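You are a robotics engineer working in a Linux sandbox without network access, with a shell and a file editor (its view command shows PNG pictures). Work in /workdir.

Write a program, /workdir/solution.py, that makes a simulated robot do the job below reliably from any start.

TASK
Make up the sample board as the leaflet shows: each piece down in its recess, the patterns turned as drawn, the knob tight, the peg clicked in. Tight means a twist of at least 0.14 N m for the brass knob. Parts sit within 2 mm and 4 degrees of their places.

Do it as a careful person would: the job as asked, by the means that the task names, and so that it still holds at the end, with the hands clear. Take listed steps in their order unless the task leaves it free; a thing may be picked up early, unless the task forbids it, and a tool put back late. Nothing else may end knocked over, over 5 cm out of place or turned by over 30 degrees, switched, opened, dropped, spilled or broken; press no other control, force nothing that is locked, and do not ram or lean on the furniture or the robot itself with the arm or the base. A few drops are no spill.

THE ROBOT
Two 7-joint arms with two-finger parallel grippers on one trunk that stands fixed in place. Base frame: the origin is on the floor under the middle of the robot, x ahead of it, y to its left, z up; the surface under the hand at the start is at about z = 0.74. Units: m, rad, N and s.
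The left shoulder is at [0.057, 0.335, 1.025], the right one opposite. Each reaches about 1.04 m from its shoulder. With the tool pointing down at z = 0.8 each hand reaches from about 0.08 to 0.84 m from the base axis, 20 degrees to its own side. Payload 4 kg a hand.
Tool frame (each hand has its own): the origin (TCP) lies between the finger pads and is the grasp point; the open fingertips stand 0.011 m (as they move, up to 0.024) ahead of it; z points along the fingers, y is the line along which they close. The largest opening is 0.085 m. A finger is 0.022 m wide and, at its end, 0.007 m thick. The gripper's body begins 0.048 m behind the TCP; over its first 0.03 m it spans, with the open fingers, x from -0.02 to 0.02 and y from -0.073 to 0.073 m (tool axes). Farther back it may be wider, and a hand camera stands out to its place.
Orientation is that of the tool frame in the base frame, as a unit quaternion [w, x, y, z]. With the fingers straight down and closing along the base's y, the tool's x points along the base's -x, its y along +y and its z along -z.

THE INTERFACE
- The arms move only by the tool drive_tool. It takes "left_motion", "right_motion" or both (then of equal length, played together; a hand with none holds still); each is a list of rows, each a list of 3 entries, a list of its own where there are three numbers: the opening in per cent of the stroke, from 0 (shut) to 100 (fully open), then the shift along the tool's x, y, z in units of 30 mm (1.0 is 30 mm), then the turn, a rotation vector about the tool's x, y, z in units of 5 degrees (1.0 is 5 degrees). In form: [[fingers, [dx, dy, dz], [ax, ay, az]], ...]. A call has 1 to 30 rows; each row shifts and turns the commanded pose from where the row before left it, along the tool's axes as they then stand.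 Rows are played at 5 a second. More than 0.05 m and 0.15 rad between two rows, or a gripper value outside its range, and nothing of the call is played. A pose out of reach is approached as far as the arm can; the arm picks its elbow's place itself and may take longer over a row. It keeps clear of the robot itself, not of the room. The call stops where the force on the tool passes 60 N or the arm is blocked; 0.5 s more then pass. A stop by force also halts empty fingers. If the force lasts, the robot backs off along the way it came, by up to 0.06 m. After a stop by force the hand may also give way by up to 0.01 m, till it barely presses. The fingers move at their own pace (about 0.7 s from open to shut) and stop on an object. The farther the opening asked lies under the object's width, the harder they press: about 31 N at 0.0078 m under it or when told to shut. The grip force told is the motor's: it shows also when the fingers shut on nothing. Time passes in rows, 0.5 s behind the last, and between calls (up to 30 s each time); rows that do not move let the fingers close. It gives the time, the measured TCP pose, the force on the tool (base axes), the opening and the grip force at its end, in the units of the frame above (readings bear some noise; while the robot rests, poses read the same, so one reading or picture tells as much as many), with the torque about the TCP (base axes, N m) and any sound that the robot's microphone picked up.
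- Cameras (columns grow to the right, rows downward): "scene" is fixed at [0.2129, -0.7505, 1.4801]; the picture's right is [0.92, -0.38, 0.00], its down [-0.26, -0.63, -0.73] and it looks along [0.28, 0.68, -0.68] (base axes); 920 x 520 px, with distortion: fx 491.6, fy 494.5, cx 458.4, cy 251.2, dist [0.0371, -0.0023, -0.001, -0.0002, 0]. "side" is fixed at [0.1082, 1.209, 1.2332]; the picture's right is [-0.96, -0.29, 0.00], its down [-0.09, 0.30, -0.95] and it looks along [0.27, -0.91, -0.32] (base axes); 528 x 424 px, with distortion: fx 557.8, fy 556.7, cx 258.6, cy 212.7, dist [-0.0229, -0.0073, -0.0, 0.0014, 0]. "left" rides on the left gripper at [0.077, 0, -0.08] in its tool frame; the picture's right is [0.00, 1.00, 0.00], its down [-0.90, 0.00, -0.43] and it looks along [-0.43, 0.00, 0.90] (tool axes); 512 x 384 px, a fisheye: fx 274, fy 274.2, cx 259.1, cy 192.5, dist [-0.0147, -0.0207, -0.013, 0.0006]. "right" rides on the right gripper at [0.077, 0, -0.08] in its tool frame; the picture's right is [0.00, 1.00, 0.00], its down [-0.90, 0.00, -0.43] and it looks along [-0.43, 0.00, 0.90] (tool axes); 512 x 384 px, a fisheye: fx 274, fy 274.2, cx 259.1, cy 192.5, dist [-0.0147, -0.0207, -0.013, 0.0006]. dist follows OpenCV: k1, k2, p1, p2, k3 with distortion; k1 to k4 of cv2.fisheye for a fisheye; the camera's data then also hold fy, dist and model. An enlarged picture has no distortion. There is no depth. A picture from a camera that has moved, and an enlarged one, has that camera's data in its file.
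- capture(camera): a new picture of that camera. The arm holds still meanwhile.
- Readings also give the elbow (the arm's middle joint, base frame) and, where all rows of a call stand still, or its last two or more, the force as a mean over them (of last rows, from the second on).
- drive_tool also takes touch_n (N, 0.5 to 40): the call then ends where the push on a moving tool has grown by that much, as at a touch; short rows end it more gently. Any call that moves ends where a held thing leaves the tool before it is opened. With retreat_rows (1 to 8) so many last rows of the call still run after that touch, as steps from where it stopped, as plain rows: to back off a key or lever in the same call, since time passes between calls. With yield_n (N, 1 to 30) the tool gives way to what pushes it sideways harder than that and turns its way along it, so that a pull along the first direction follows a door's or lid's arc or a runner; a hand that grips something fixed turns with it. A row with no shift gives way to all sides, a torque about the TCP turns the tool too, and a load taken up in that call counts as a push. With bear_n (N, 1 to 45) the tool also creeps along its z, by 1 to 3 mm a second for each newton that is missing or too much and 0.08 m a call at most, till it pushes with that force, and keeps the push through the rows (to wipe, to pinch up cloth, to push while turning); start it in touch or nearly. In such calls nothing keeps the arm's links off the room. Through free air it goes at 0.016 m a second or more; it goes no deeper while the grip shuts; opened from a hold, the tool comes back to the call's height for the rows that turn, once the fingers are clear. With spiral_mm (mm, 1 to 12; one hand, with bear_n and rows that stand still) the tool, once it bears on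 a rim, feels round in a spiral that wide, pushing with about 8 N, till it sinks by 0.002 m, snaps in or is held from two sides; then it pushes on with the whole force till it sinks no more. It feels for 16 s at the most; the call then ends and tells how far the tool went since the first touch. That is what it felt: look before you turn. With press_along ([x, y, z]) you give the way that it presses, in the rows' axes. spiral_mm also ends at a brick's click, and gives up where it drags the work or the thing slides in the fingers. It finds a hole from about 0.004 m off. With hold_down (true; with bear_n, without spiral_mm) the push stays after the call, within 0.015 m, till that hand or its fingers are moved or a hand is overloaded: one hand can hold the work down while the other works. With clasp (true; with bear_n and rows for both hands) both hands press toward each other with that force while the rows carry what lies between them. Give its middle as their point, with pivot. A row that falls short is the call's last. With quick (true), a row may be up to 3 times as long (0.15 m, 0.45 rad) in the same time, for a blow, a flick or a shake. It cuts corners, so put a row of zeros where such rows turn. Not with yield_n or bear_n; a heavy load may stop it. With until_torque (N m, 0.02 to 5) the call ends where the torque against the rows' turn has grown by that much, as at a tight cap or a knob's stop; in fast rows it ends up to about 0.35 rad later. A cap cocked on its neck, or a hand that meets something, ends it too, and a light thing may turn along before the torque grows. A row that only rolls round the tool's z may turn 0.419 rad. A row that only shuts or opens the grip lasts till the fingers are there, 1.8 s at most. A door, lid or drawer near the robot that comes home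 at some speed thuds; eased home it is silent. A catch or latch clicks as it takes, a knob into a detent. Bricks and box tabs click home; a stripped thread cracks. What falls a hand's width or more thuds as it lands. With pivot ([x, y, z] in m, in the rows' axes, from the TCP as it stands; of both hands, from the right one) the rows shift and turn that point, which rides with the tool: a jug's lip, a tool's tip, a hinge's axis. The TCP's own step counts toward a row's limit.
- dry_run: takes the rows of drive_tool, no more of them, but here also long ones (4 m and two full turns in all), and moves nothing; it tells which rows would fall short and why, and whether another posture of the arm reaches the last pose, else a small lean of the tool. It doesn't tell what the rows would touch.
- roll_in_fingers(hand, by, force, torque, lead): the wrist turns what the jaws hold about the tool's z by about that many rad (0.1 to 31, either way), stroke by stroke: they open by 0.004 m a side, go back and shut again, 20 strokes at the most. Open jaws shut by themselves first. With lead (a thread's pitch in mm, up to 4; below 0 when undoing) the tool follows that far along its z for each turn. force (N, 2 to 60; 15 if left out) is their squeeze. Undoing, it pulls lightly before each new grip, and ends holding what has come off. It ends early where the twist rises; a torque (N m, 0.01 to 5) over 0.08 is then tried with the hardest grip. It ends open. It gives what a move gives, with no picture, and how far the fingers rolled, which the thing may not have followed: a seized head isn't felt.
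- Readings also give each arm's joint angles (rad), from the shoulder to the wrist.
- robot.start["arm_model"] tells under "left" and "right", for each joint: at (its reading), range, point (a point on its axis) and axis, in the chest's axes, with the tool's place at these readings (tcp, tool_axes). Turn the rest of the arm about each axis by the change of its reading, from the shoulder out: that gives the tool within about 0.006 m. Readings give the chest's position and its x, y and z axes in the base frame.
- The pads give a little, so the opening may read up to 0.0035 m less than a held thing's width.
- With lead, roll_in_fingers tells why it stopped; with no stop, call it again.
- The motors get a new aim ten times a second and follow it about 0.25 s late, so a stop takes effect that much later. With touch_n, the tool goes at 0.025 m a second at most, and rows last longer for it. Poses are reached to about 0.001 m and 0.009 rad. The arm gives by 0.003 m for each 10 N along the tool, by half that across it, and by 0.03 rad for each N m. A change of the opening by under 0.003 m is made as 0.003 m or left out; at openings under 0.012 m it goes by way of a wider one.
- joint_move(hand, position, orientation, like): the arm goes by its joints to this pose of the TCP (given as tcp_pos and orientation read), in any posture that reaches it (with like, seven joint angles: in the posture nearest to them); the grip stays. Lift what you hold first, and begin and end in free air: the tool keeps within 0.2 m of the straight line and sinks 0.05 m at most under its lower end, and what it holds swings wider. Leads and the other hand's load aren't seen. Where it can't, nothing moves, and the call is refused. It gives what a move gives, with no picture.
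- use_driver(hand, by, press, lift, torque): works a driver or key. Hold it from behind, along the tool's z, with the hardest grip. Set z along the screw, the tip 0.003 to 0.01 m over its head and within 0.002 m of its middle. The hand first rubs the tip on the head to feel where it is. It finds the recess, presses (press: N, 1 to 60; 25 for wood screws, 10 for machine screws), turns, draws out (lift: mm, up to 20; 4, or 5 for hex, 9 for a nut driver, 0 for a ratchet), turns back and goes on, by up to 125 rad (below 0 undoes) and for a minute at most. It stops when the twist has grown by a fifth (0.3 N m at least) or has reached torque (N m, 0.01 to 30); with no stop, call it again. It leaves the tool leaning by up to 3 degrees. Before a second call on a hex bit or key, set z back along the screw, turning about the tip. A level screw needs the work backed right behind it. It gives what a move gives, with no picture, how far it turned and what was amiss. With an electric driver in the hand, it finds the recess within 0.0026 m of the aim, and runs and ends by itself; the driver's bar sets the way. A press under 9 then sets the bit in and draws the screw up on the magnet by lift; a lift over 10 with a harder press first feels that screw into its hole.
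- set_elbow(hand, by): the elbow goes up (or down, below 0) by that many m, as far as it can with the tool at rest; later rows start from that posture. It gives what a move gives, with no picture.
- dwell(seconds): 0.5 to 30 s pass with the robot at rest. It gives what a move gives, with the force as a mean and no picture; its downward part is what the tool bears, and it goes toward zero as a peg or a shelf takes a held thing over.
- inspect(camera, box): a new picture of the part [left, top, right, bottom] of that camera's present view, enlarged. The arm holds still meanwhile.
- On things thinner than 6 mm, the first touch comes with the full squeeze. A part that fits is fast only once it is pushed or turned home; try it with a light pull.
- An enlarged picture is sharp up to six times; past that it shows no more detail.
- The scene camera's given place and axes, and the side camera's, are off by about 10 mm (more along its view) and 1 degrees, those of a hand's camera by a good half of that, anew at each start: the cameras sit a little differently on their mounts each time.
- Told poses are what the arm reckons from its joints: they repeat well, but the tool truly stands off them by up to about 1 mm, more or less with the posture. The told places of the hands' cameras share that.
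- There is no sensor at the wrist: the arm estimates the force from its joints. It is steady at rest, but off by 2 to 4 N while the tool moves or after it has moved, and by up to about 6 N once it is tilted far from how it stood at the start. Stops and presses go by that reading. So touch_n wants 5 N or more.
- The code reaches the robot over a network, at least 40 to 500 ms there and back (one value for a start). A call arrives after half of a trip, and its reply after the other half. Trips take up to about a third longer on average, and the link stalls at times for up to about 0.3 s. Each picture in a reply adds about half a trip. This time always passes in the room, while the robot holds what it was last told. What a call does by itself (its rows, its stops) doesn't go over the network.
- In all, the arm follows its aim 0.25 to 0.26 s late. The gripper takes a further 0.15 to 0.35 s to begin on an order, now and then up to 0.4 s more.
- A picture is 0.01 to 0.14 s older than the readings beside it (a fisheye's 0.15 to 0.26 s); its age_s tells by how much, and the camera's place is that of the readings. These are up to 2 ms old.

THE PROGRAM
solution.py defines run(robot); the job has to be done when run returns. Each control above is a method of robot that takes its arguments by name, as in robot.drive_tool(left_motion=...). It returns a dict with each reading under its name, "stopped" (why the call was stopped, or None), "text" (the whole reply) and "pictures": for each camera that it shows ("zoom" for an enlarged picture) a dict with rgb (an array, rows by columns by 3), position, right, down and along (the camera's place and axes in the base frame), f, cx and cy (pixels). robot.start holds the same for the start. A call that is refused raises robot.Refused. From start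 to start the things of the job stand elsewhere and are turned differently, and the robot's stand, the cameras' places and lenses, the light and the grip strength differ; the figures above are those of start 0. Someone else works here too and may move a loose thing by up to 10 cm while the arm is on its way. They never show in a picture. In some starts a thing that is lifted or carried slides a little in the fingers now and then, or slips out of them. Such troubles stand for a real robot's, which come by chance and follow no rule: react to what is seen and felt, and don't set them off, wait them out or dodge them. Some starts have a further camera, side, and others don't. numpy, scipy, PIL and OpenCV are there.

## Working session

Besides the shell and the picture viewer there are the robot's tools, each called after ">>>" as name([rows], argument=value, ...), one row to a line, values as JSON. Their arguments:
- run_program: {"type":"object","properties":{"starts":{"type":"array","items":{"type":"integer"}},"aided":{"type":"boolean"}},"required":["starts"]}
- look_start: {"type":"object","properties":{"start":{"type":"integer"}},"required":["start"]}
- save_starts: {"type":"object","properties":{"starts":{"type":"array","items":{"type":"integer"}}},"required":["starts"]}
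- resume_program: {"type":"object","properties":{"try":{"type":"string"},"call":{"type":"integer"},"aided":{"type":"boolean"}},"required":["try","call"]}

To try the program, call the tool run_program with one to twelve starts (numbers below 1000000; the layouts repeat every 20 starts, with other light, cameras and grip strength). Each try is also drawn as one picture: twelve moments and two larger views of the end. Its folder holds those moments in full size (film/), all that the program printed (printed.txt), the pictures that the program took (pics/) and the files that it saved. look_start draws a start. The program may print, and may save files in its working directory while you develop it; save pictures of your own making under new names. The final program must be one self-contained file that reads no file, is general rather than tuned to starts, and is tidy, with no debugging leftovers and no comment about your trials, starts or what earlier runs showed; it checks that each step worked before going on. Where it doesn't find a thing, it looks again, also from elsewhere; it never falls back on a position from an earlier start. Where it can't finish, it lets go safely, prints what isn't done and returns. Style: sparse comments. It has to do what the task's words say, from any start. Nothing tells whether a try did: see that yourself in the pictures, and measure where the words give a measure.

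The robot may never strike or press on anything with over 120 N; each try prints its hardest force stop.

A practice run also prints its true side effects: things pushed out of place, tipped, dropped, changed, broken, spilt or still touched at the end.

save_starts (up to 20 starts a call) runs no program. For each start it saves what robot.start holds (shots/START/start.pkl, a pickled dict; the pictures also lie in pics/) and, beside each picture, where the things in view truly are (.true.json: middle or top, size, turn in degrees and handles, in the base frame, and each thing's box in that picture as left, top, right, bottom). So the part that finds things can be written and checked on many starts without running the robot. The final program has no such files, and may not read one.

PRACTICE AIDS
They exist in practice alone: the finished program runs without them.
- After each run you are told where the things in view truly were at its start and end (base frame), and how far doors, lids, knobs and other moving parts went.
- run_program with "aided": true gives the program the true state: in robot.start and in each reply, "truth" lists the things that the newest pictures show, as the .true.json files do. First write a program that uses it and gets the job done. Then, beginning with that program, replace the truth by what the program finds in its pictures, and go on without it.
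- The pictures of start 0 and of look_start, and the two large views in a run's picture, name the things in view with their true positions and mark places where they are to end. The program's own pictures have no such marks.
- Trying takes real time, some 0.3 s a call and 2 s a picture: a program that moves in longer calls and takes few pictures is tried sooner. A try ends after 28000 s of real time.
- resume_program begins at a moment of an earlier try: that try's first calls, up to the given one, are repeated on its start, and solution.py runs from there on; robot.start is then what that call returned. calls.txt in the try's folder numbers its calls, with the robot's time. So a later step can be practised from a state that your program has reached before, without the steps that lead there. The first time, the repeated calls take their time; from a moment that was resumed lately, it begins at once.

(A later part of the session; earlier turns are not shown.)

View /workdir/pics/m0.png

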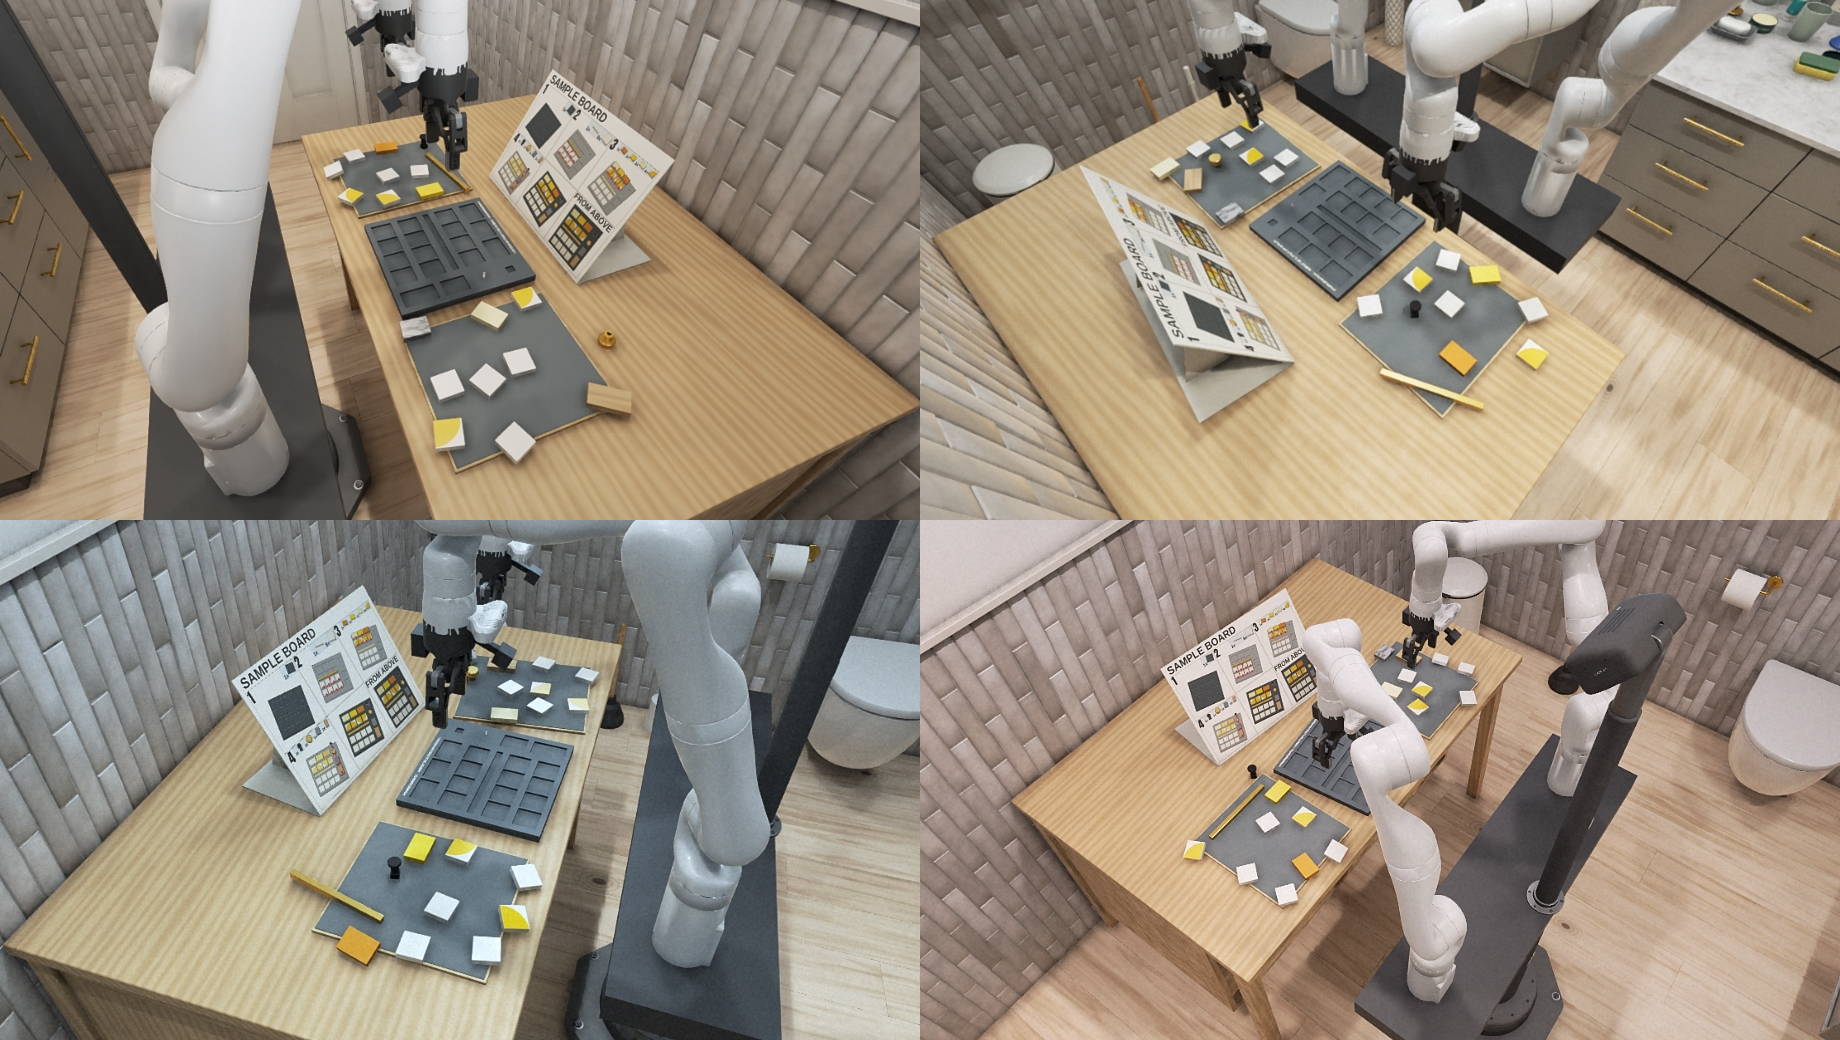

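```bash
mkdir -p /workdir/dev; cd /workdir; cat > dev/base.py <<'EOF'
import numpy as np, cv2, pickle
from scipy.spatial.transform import Rotation as Rot

def q2R(q): return Rot.from_quat([q[1],q[2],q[3],q[0]]).as_matrix()
def Rz(a): return Rot.from_rotvec([0,0,a]).as_matrix()
def Ry(a): return Rot.from_rotvec([0,a,0]).as_matrix()
def Rx(a): return Rot.from_rotvec([a,0,0]).as_matrix()
DOWN=np.diag([-1.,1.,-1.])
class Arm:
    def __init__(s,robot,name):
        s.robot=robot; s.name=name; s.grip=100.; s.take(robot.start)
    def take(s,r):
        s.r=r; s.p=np.array(r[s.name+'_tcp_pos']); s.R=q2R(r[s.name+'_orientation'])
        s.f=np.array(r[s.name+'_force']); s.open=r[s.name+'_opening']
    def rows(s,p,R,step=0.04,astep=0.13):
        rv=Rot.from_matrix(s.R.T@R).as_rotvec()
        n=max(1,int(np.ceil(max(np.linalg.norm(p-s.p)/step,np.linalg.norm(rv)/astep))))
        out=[];Rc=s.R
        for i in range(n):
            out.append([s.grip,list(map(float,Rc.T@(p-s.p)/n/0.03)),list(map(float,np.degrees(rv/n)/5))])
            Rc=Rc@Rot.from_rotvec(rv/n).as_matrix()
        return out
    def go(s,p,R=None,step=0.04,**kw):
        R=s.R if R is None else R
        rows=s.rows(np.array(p,float),R,step)
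        for i in range(0,len(rows),30):
            s.take(s.robot.drive_tool(**{s.name+'_motion':rows[i:i+30]},**kw))
        return s.r
    def fingers(s,g,n=1):
        s.grip=g
        s.take(s.robot.drive_tool(**{s.name+'_motion':[[g,[0,0,0],[0,0,0]]]*n}))
        return s.r
EOF
cat dev/base.py > solution.py; cat >> solution.py <<'EOF'
def run(robot):
    L=Arm(robot,'left');R=Arm(robot,'right')
    print(robot.start.get('truth'))
    out={}
    r=robot.inspect(camera='scene',box=[480,60,690,290]); out['a']=r
    print(r['text']); print({k:{a:(b if a!='rgb' else b.shape) for a,b in v.items()} for k,v in r['pictures'].items()})
    r=R.go([0.56,-0.01,0.98],Ry(-0.6)@DOWN); out['b']=r
    print(r['text']); print({k:{a:(b if a!='rgb' else b.shape) for a,b in v.items()} for k,v in r['pictures'].items()})
    r=robot.capture(camera='right'); out['c']=r
    print(r['text']); print(r.get('truth'))
    r=robot.inspect(camera='right',box=[120,30,400,300]); out['d']=r
    print(r['text']); print({k:{a:(b if a!='rgb' else b.shape) for a,b in v.items()} for k,v in r['pictures'].items()})
    r=R.go([0.50,-0.01,0.93],DOWN)
    r=robot.capture(camera='right'); out['e']=r
    r=robot.inspect(camera='right',box=[100,0,420,260]); out['f']=r
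    r=R.go([0.55,-0.33,0.90],DOWN)
    r=robot.capture(camera='right'); out['g']=r
    print(r.get('truth'))
    pickle.dump(out,open('out.pkl','wb'))
EOF
```

```text
(no output)
```

>>> run_program(starts=[0], aided=true)

```text
start 0: the program ran to its end; ended at 6 s after 9 calls; force stops 0; side effects: none; picture: runs/002_start0/film.png
truly, at the start (base frame, m): sample board middle [0.488, -0.01, 0.755], turned -90.0 degrees; white tile middle [0.327, 0.384, 0.753], turned -4.0 degrees; white tile middle [0.368, -0.323, 0.755], turned -90.0 degrees; white tile middle [0.534, 0.296, 0.755], turned 166.0 degrees; white tile middle [0.435, -0.34, 0.755], turned -65.0 degrees; white tile middle [0.451, 0.305, 0.755], turned -169.0 degrees; white tile middle [0.429, -0.453, 0.755], turned 21.0 degrees; white tile middle [0.393, 0.426, 0.755], turned 10.0 degrees; white tile middle [0.502, -0.327, 0.755], turned 85.0 degrees; brass trim middle [0.6, 0.271, 0.755], turned 102.0 degrees; patterned tile middle [0.341, 0.252, 0.755], turned 128.0 degrees; patterned tile middle [0.339, -0.403, 0.755], turned -105.0 degrees; patterned tile middle [0.424, 0.213, 0.755], turned 11.0 degrees; patterned tile middle [0.584, -0.201, 0.755], turned -90.0 degrees; cream paint sample middle [0.498, -0.213, 0.755], turned 125.0 degrees; yellow paint sample middle [0.529, 0.206, 0.755], turned -179.0 degrees
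truly, at the end (base frame, m): sample board middle [0.488, -0.01, 0.755], turned -90.0 degrees; white tile middle [0.327, 0.384, 0.753], turned -4.0 degrees; white tile middle [0.368, -0.323, 0.755], turned -90.0 degrees; white tile middle [0.534, 0.296, 0.755], turned 166.0 degrees; white tile middle [0.435, -0.34, 0.755], turned -65.0 degrees; white tile middle [0.451, 0.305, 0.755], turned -169.0 degrees; white tile middle [0.429, -0.453, 0.755], turned 21.0 degrees; white tile middle [0.393, 0.426, 0.755], turned 10.0 degrees; white tile middle [0.502, -0.327, 0.755], turned 85.0 degrees; brass trim middle [0.6, 0.271, 0.755], turned 102.0 degrees; patterned tile middle [0.341, 0.252, 0.755], turned 128.0 degrees; patterned tile middle [0.339, -0.403, 0.755], turned -105.0 degrees; patterned tile middle [0.424, 0.213, 0.755], turned 11.0 degrees; patterned tile middle [0.584, -0.201, 0.755], turned -90.0 degrees; cream paint sample middle [0.498, -0.213, 0.755], turned 125.0 degrees; yellow paint sample middle [0.529, 0.206, 0.755], turned -179.0 degrees
  , 0.0029]), 'down': array([ 0.5023, -0.0042,  0.8647]), 'along': array([ 0.8647, -0.0016, -0.5023]), 'f': 381.3, 'cx': 253.6, 'cy': 316.0, 'age_s': 0.211, 'rgb': (512, 512, 3)}}
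[{'name': 'sample board', 'centre': [0.488, -0.01, 0.755], 'size': [0.286, 0.29, 0.031], 'yaw': -90.0, 'tilt': 0, 'foot_top_z': [0.74, 0.771]}, {'name': 'white tile', 'centre': [0.327, 0.384, 0.753], 'size': [0.045, 0.045, 0.012], 'yaw': -4.0, 'tilt': 18, 'foot_top_z': [0.74, 0.766]}, {'name': 'white tile', 'centre': [0.368, -0.323, 0.755], 'size': [0.045, 0.045, 0.012], 'yaw': -90.0, 'tilt': 0, 'foot_top_z': [0.749, 0.761]}, {'name': 'white tile', 'centre': [0.534, 0.296, 0.755], 'size': [0.045, 0.045, 0.012], 'yaw': 166.0, 'tilt': 0, 'foot_top_z': [0.749, 0.761]}, {'name': 'white tile', 'centre': [0.435, -0.34, 0.755], 'size': [0.045, 0.045, 0.012], 'yaw': -65.0, 'tilt': 0, 'foot_top_z': [0.749, 0.761]}, {'name': 'white tile', 'centre': [0.451, 0.305, 0.755], 'size': [0.045, 0.045, 0.012], 'yaw': -169.0, 'tilt': 0, 'foot_top_z': [0.749, 0.761]}, {'name': 'white tile', 'centre': [0.429, -0.453, 0.755], 'size': [0.045, 0.045, 0.012], 'yaw': 21.0, 'tilt': 0, 'foot_top_z': [0.749, 0.761]}, {'name': 'white tile', 'centre': [0.393, 0.426, 0.755], 'size': [0.045, 0.045, 0.012], 'yaw': 10.0, 'tilt': 0, 'foot_top_z': [0.749, 0.761]}, {'name': 'white tile', 'centre': [0.502, -0.327, 0.755], 'size': [0.045, 0.045, 0.012], 'yaw': 85.0, 'tilt': 0, 'foot_top_z': [0.749, 0.761]}, {'name': 'brass trim', 'centre': [0.6, 0.271, 0.755], 'size': [0.195, 0.012, 0.012], 'yaw': 102.0, 'tilt': 0, 'foot_top_z': [0.749, 0.761]}, {'name': 'patterned tile', 'centre': [0.341, 0.252, 0.755], 'size': [0.045, 0.045, 0.012], 'yaw': 128.0, 'tilt': 0, 'foot_top_z': [0.749, 0.761]}, {'name': 'patterned tile', 'centre': [0.339, -0.403, 0.755], 'size': [0.045, 0.045, 0.012], 'yaw': -105.0, 'tilt': 0, 'foot_top_z': [0.749, 0.761]}, {'name': 'patterned tile', 'centre': [0.424, 0.213, 0.755], 'size': [0.045,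 0.045, 0.012], 'yaw': 11.0, 'tilt': 0, 'foot_top_z': [0.749, 0.761]}, {'name': 'patterned tile', 'centre': [0.584, -0.201, 0.755], 'size': [0.045, 0.045, 0.012], 'yaw': -90.0, 'tilt': 0, 'foot_top_z': [0.749, 0.761]}, {'name': 'cream paint sample', 'centre': [0.498, -0.213, 0.755], 'size': [0.06, 0.04, 0.012], 'yaw': 125.0, 'tilt': 0, 'foot_top_z': [0.749, 0.761]}, {'name': 'yellow paint sample', 'centre': [0.529, 0.206, 0.755], 'size': [0.06, 0.04, 0.012], 'yaw': -179.0, 'tilt': 0, 'foot_top_z': [0.749, 0.761]}]
```

```bash
cd /workdir; ls -R runs/002_start0; cut -c1-500 runs/002_start0/printed.txt; cat runs/002_start0/calls.txt | cut -c1-200
```

```text
runs/002_start0:
calls.txt
film
film.png
out.pkl
pics
printed.txt
solution.py

runs/002_start0/film:
00_0s.png
01_0s.png
02_0s.png
03_6s.png
04_6s.png
05_6s.png
06_6s.png
07_6s.png
08_6s.png
09_6s.png
10_6s.png
11_6s.png

runs/002_start0/pics:
000_left.json
000_left.png
000_right.json
000_right.png
000_scene.json
000_scene.png
000_side.json
000_side.png
001_zoom.json
001_zoom.png
003_right.json
003_right.png
004_zoom.json
004_zoom.png
006_right.json
006_right.png
007_zoom.json
007_zoom.png
010_right.json
010_right.png
[{'name': 'sample board', 'centre': [0.488, -0.01, 0.755], 'size': [0.286, 0.29, 0.031], 'yaw': -90.0, 'tilt': 0, 'foot_top_z': [0.74, 0.771]}, {'name': 'white tile', 'centre': [0.327, 0.384, 0.753], 'size': [0.045, 0.045, 0.012], 'yaw': -4.0, 'tilt': 18, 'foot_top_z': [0.74, 0.766]}, {'name': 'white tile', 'centre': [0.368, -0.323, 0.755], 'size': [0.045, 0.045, 0.012], 'yaw': -90.0, 'tilt': 0, 'foot_top_z': [0.749, 0.761]}, {'name': 'white tile', 'centre': [0.534, 0.296, 0.755], 'size': [0.045
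2.28 times; it has an f, cx and cy of its own
{'zoom': {'position': array([ 0.2129, -0.7505,  1.4801]), 'right': array([ 0.924 , -0.3825,  0.    ]), 'down': array([-0.2611, -0.6308, -0.7307]), 'along': array([ 0.2795,  0.6752, -0.6827]), 'f': 1118.8, 'cx': 173.8, 'cy': 429.6, 'age_s': 0.074, 'rgb': (518, 920, 3)}}
time_s: 1.7
left_tcp_pos: [0.4807, 0.2543, 1.0268]
left_orientation: [0.0, -0.001, 1.0, 0.0]
left_force: [0.1, -1.0, -0.1]
left_torque: [0.16, 0.0, -0.01]
left_opening: 0.0851
left_grip_force: 0.0
left_joint angles: [-0.513, 0.511, -1.086, 1.532, 0.457, 1.375, 2.531]
left_elbow: [0.2309, 0.4361, 1.395]
right_tcp_pos: [0.5592, -0.0096, 0.9793]
right_orientation: [0.294, 0.002, 0.956, -0.001]
right_force: [-1.9, 2.7, 0.1]
right_torque: [-0.35, 0.0, -0.15]
right_opening: 0.0851
right_grip_force: 0.1
right_joint angles: [0.705, 0.471, -0.105, 1.655, 0.745, 0.714, 1.847]
right_elbow: [0.209, -0.2111, 1.3999]
right joints allow a turn about the tool's z of: [6.283, -1.396]
chest position: [-0.0001, 0.0002, 1.0248]
chest axes: [[1.0, 0.0, 0.0], [0.0, 1.0, 0.0], [0.0, 0.0, 1.0]]
{}
taken
[{'name': 'sample board', 'centre': [0.488, -0.01, 0.755], 'size': [0.286, 0.29, 0.031], 'yaw': -90.0, 'tilt': 0, 'foot_top_z': [0.74, 0.771]}, {'name': 'white tile', 'centre': [0.327, 0.384, 0.753], 'size': [0.045, 0.045, 0.012], 'yaw': -4.0, 'tilt': 18, 'foot_top_z': [0.74, 0.766]}, {'name': 'white tile', 'centre': [0.368, -0.323, 0.755], 'size': [0.045, 0.045, 0.012], 'yaw': -90.0, 'tilt': 0, 'foot_top_z': [0.749, 0.761]}, {'name': 'white tile', 'centre': [0.534, 0.296, 0.755], 'size': [0.045
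1.39 times; it has an f, cx and cy of its own
{'zoom': {'position': array([ 0.4505, -0.0083,  1.0016]), 'right': array([0.0035, 1.    , 0.0029]), 'down': array([ 0.5023, -0.0042,  0.8647]), 'along': array([ 0.8647, -0.0016, -0.5023]), 'f': 381.3, 'cx': 253.6, 'cy': 316.0, 'age_s': 0.211, 'rgb': (512, 512, 3)}}
[{'name': 'sample board', 'centre': [0.488, -0.01, 0.755], 'size': [0.286, 0.29, 0.031], 'yaw': -90.0, 'tilt': 0, 'foot_top_z': [0.74, 0.771]}, {'name': 'white tile', 'centre': [0.327, 0.384, 0.753], 'size': [0.045, 0.045, 0.012], 'yaw': -4.0, 'tilt': 18, 'foot_top_z': [0.74, 0.766]}, {'name': 'white tile', 'centre': [0.368, -0.323, 0.755], 'size': [0.045, 0.045, 0.012], 'yaw': -90.0, 'tilt': 0, 'foot_top_z': [0.749, 0.761]}, {'name': 'white tile', 'centre': [0.534, 0.296, 0.755], 'size': [0.045
1 0.1 s inspect
2 1.7 s drive_tool
3 1.8 s capture
4 1.9 s inspect
5 3.6 s drive_tool
6 3.7 s capture
7 3.8 s inspect
8 6.2 s drive_tool
9 6.2 s capture
```

View /workdir/runs/002_start0/pics/001_zoom.png

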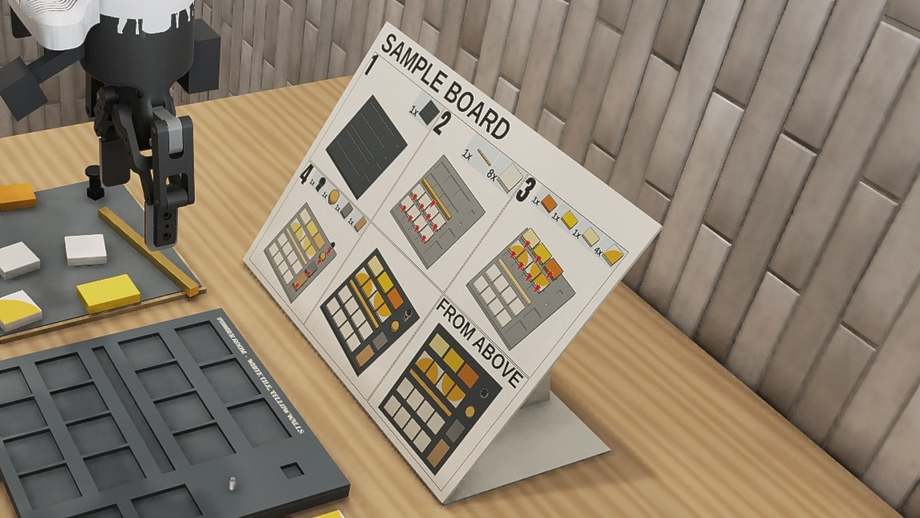

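```bash
cd /workdir; cat > dev/mont.py <<'EOF'
import sys
from PIL import Image
def mont(files,out,cols=3,scale=1.0,rot=False):
    ims=[Image.open(f).convert('RGB') if isinstance(f,str) else Image.fromarray(f).convert('RGB') for f in files]
    if rot: ims=[i.rotate(180) for i in ims]
    ims=[i.resize((int(i.width*scale),int(i.height*scale)),Image.LANCZOS) for i in ims]
    w=max(i.width for i in ims);h=max(i.height for i in ims)
    rows=(len(ims)+cols-1)//cols
    M=Image.new('RGB',(w*min(cols,len(ims)),h*rows))
    for k,i in enumerate(ims): M.paste(i,((k%cols)*w,(k//cols)*h))
    M.save(out)
if __name__=='__main__':
    mont(sys.argv[4:],sys.argv[1],int(sys.argv[2]),float(sys.argv[3]))
EOF
cd runs/002_start0/pics; python3 -c "
import sys; sys.path.insert(0,'/workdir/dev')
from mont import mont
mont(['003_right.png','004_zoom.png','006_right.png','007_zoom.png','010_right.png'],'/workdir/pics/a.png',3,1.0,True)"
```

```text
(no output)
```

View /workdir/pics/a.png

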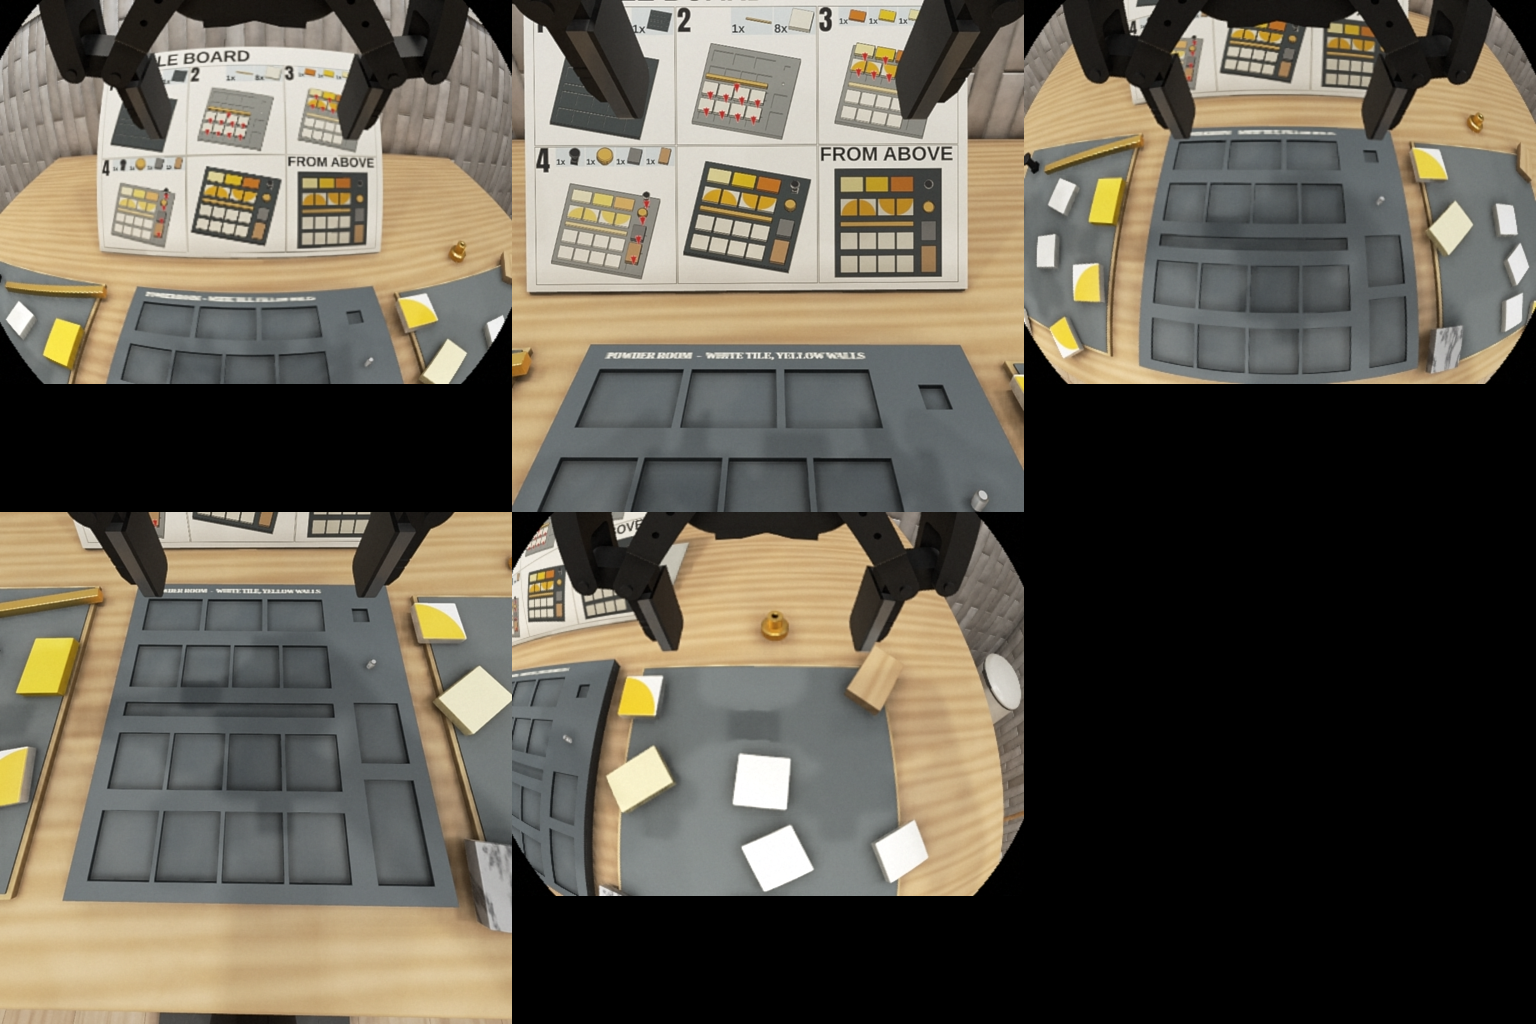

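```bash
cd /workdir; cat > dev/cam.py <<'EOF'
import numpy as np, cv2
def project(c,P):
    P=np.asarray(P,float)
    d=P-np.asarray(c['position'])
    x=d@np.asarray(c['right']);y=d@np.asarray(c['down']);z=d@np.asarray(c['along'])
    fy=c.get('fy',c['f'])
    m=c.get('model')
    if m=='fisheye':
        r=np.hypot(x,y)+1e-12;th=np.arctan2(r,z);k=c['dist']
        td=th*(1+k[0]*th**2+k[1]*th**4+k[2]*th**6+k[3]*th**8)
        td=np.where(th>1.2,99,td)
        u,v=x/r*td,y/r*td
    else:
        z=np.maximum(z,1e-6)
        u,v=x/z,y/z
        if m=='radial':
            k1,k2,p1,p2,k3=c['dist'];r2=np.minimum(u*u+v*v,3);g=1+k1*r2+k2*r2**2+k3*r2**3
            u,v=u*g+2*p1*u*v+p2*(r2+2*u*u),v*g+p1*(r2+2*v*v)+2*p2*u*v
    return np.stack([c['f']*u+c['cx'],fy*v+c['cy']],-1)
def ortho(c,x0,x1,y0,y1,z,res):
    xs=np.arange(x1,x0,-res);ys=np.arange(y1,y0,-res)
    X,Y=np.meshgrid(xs,ys,indexing='ij')
    uv=project(c,np.stack([X,Y,np.full_like(X,z)],-1)).astype(np.float32)
    return cv2.remap(c['rgb'],uv[...,0],uv[...,1],cv2.INTER_CUBIC)
EOF
python3 -c "
import sys,pickle; sys.path.insert(0,'/workdir/dev')
from mont import mont
from cam import *
for part in range(2):
  ims=[]
  for s in range(part*10,part*10+10):
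    st=pickle.load(open(f'shots/{s}/start.pkl','rb'))
    print(s,st['left_tcp_pos'],st['right_tcp_pos'],st['left_orientation'],st['right_orientation'],list(st['pictures']),st['pictures']['left']['f'],st['pictures']['left']['rgb'].shape,st['pictures']['left']['model'],st['chest position'],np.round(st['pictures']['left']['position']-st['left_tcp_pos'],4))
    a=ortho(st['pictures']['left'],0.22,0.85,0,0.65,0.755,0.0014)
    b=ortho(st['pictures']['right'],0.22,0.85,-0.65,0,0.755,0.0014)
    im=np.hstack([a,b]);cv2.putText(im,str(s),(10,30),0,1,(255,0,0),2)
    ims.append(im)
  mont(ims,f'pics/o{part}.png',2,0.9)
"
```

```text
0 [0.4806, 0.2544, 1.0268] [0.4509, -0.0901, 1.0574] [0.0, -0.001, 1.0, 0.0] [-0.001, 0.001, 1.0, -0.001] ['scene', 'right', 'left', 'side'] 274.0 (384, 512, 3) fisheye [-0.0001, 0.0002, 1.0248] [-0.0773  0.0005  0.0804]
1 [0.4726, 0.2691, 1.0034] [0.5168, -0.1688, 0.9884] [0.001, 0.0, 1.0, 0.0] [-0.002, 0.002, 1.0, 0.0] ['scene', 'right', 'left', 'side'] 274.0 (384, 512, 3) fisheye [-0.0002, -0.0, 1.0247] [-0.0773 -0.0006  0.0803]
2 [0.4768, 0.2616, 1.0749] [0.5238, -0.1428, 1.0072] [0.001, 0.001, 1.0, 0.002] [0.0, 0.0, 1.0, 0.002] ['scene', 'right', 'left', 'side'] 274.0 (384, 512, 3) fisheye [0.0, 0.0001, 1.0247] [-0.0772 -0.0008  0.0801]
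3 [0.4397, 0.1338, 1.0741] [0.4805, -0.2534, 1.0282] [0.0, 0.001, 1.0, 0.0] [0.001, 0.0, 1.0, -0.001] ['scene', 'right', 'left', 'side'] 274.0 (384, 512, 3) fisheye [0.0, 0.0003, 1.0248] [-0.0774 -0.0004  0.0802]
4 [0.4252, 0.176, 1.0771] [0.509, -0.19, 1.0033] [-0.001, -0.001, 1.0, 0.0] [0.0, 0.0, 1.0, 0.0] ['scene', 'right', 'left', 'side'] 274.0 (384, 512, 3) fisheye [0.0001, 0.0001, 1.0248] [-0.0773  0.0003  0.0801]
5 [0.5039, 0.205, 1.0533] [0.4209, -0.1846, 1.0651] [0.001, 0.0, 1.0, 0.0] [0.001, 0.001, 1.0, 0.001] ['scene', 'right', 'left', 'side'] 274.0 (384, 512, 3) fisheye [-0.0001, -0.0001, 1.0247] [-0.0764  0.0008  0.0802]
6 [0.463, 0.2856, 1.0841] [0.508, -0.1925, 0.9987] [0.002, 0.001, 1.0, 0.0] [0.0, -0.001, 1.0, 0.0] ['scene', 'right', 'left', 'side'] 274.0 (384, 512, 3) fisheye [0.0, 0.0, 1.0249] [-0.0768 -0.0005  0.0799]
7 [0.443, 0.1218, 1.069] [0.4794, -0.2564, 1.0452] [0.0, -0.001, 1.0, 0.0] [0.0, 0.001, 1.0, 0.001] ['scene', 'right', 'left', 'side'] 274.0 (384, 512, 3) fisheye [0.0, -0.0, 1.0248] [-0.0775 -0.0001  0.0801]
8 [0.5079, 0.1913, 1.0283] [0.4905, -0.2341, 1.0327] [0.0, 0.0, 1.0, 0.001] [0.001, 0.001, 1.0, 0.001] ['scene', 'right', 'left', 'side'] 274.0 (384, 512, 3) fisheye [0.0, 0.0002, 1.0248] [-0.0762  0.0007  0.0802]
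9 [0.5314, 0.2437, 0.9841] [0.4291, -0.1652, 1.0599] [0.001, -0.001, 1.0, -0.001] [0.001, 0.0, 1.0, 0.001] ['scene', 'right', 'left', 'side'] 274.0 (384, 512, 3) fisheye [0.0001, 0.0001, 1.0245] [-0.0761  0.0004  0.0802]
10 [0.4535, 0.0786, 1.0737] [0.4526, -0.3006, 1.0581] [0.0, -0.001, 1.0, -0.001] [0.0, 0.001, 1.0, 0.0] ['scene', 'right', 'left', 'side'] 274.0 (384, 512, 3) fisheye [-0.0, -0.0, 1.0247] [-0.0764 -0.0008  0.0803]
11 [0.4331, 0.1536, 1.0582] [0.5173, -0.1682, 0.995] [-0.002, 0.002, 1.0, 0.0] [0.0, 0.001, 1.0, 0.0] ['scene', 'right', 'left', 'side'] 274.0 (384, 512, 3) fisheye [-0.0, 0.0, 1.0248] [-0.0771 -0.0002  0.0804]
12 [0.424, 0.1784, 1.083] [0.5086, -0.1913, 1.0231] [0.0, 0.0, 1.0, 0.0] [0.0, 0.0, 1.0, 0.0] ['scene', 'right', 'left', 'side'] 274.0 (384, 512, 3) fisheye [-0.0001, 0.0002, 1.0246] [-0.0765  0.0001  0.0803]
13 [0.5037, 0.203, 1.0117] [0.4906, -0.2344, 1.0218] [0.0, 0.0, 1.0, 0.0] [0.001, 0.0, 1.0, 0.0] ['scene', 'right', 'left', 'side'] 274.0 (384, 512, 3) fisheye [-0.0001, -0.0, 1.025] [-0.0769 -0.0003  0.0799]
14 [0.4909, 0.2339, 0.9826] [0.5187, -0.1621, 1.0279] [0.001, 0.001, 1.0, -0.001] [0.0, 0.001, 1.0, 0.0] ['scene', 'right', 'left', 'side'] 274.0 (384, 512, 3) fisheye [-0.0001, -0.0001, 1.0249] [-0.0762  0.0011  0.0801]
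15 [0.5328, 0.2741, 0.983] [0.4245, -0.1752, 1.0596] [-0.001, -0.001, 1.0, 0.0] [0.0, 0.0, 1.0, 0.0] ['scene', 'right', 'left', 'side'] 274.0 (384, 512, 3) fisheye [0.0001, -0.0002, 1.0246] [-0.0762 -0.0007  0.0801]
16 [0.4846, 0.246, 1.0607] [0.5122, -0.182, 0.9956] [0.0, 0.0, 1.0, 0.0] [0.001, 0.0, 1.0, 0.0] ['scene', 'right', 'left', 'side'] 274.0 (384, 512, 3) fisheye [0.0001, -0.0, 1.0249] [-0.0759  0.0002  0.0762]
17 [0.4906, 0.2334, 1.0481] [0.429, -0.167, 1.0868] [0.001, 0.001, 1.0, 0.0] [0.001, -0.001, 1.0, 0.0] ['scene', 'right', 'left', 'side'] 274.0 (384, 512, 3) fisheye [-0.0002, -0.0001, 1.0248] [-0.0765  0.001   0.0801]
18 [0.5152, 0.2575, 1.0142] [0.5032, -0.2049, 1.0186] [0.0, 0.001, 1.0, 0.0] [0.0, 0.001, 1.0, 0.0] ['scene', 'right', 'left', 'side'] 274.0 (384, 512, 3) fisheye [0.0, -0.0, 1.0246] [-0.078   0.0001  0.08  ]
19 [0.4296, 0.1634, 1.0899] [0.4855, -0.2443, 1.0051] [0.0, 0.0, 1.0, 0.0] [0.0, 0.001, 1.0, 0.0] ['scene', 'right', 'left', 'side'] 274.0 (384, 512, 3) fisheye [0.0, -0.0, 1.0248] [-0.0769 -0.0001  0.0792]
```

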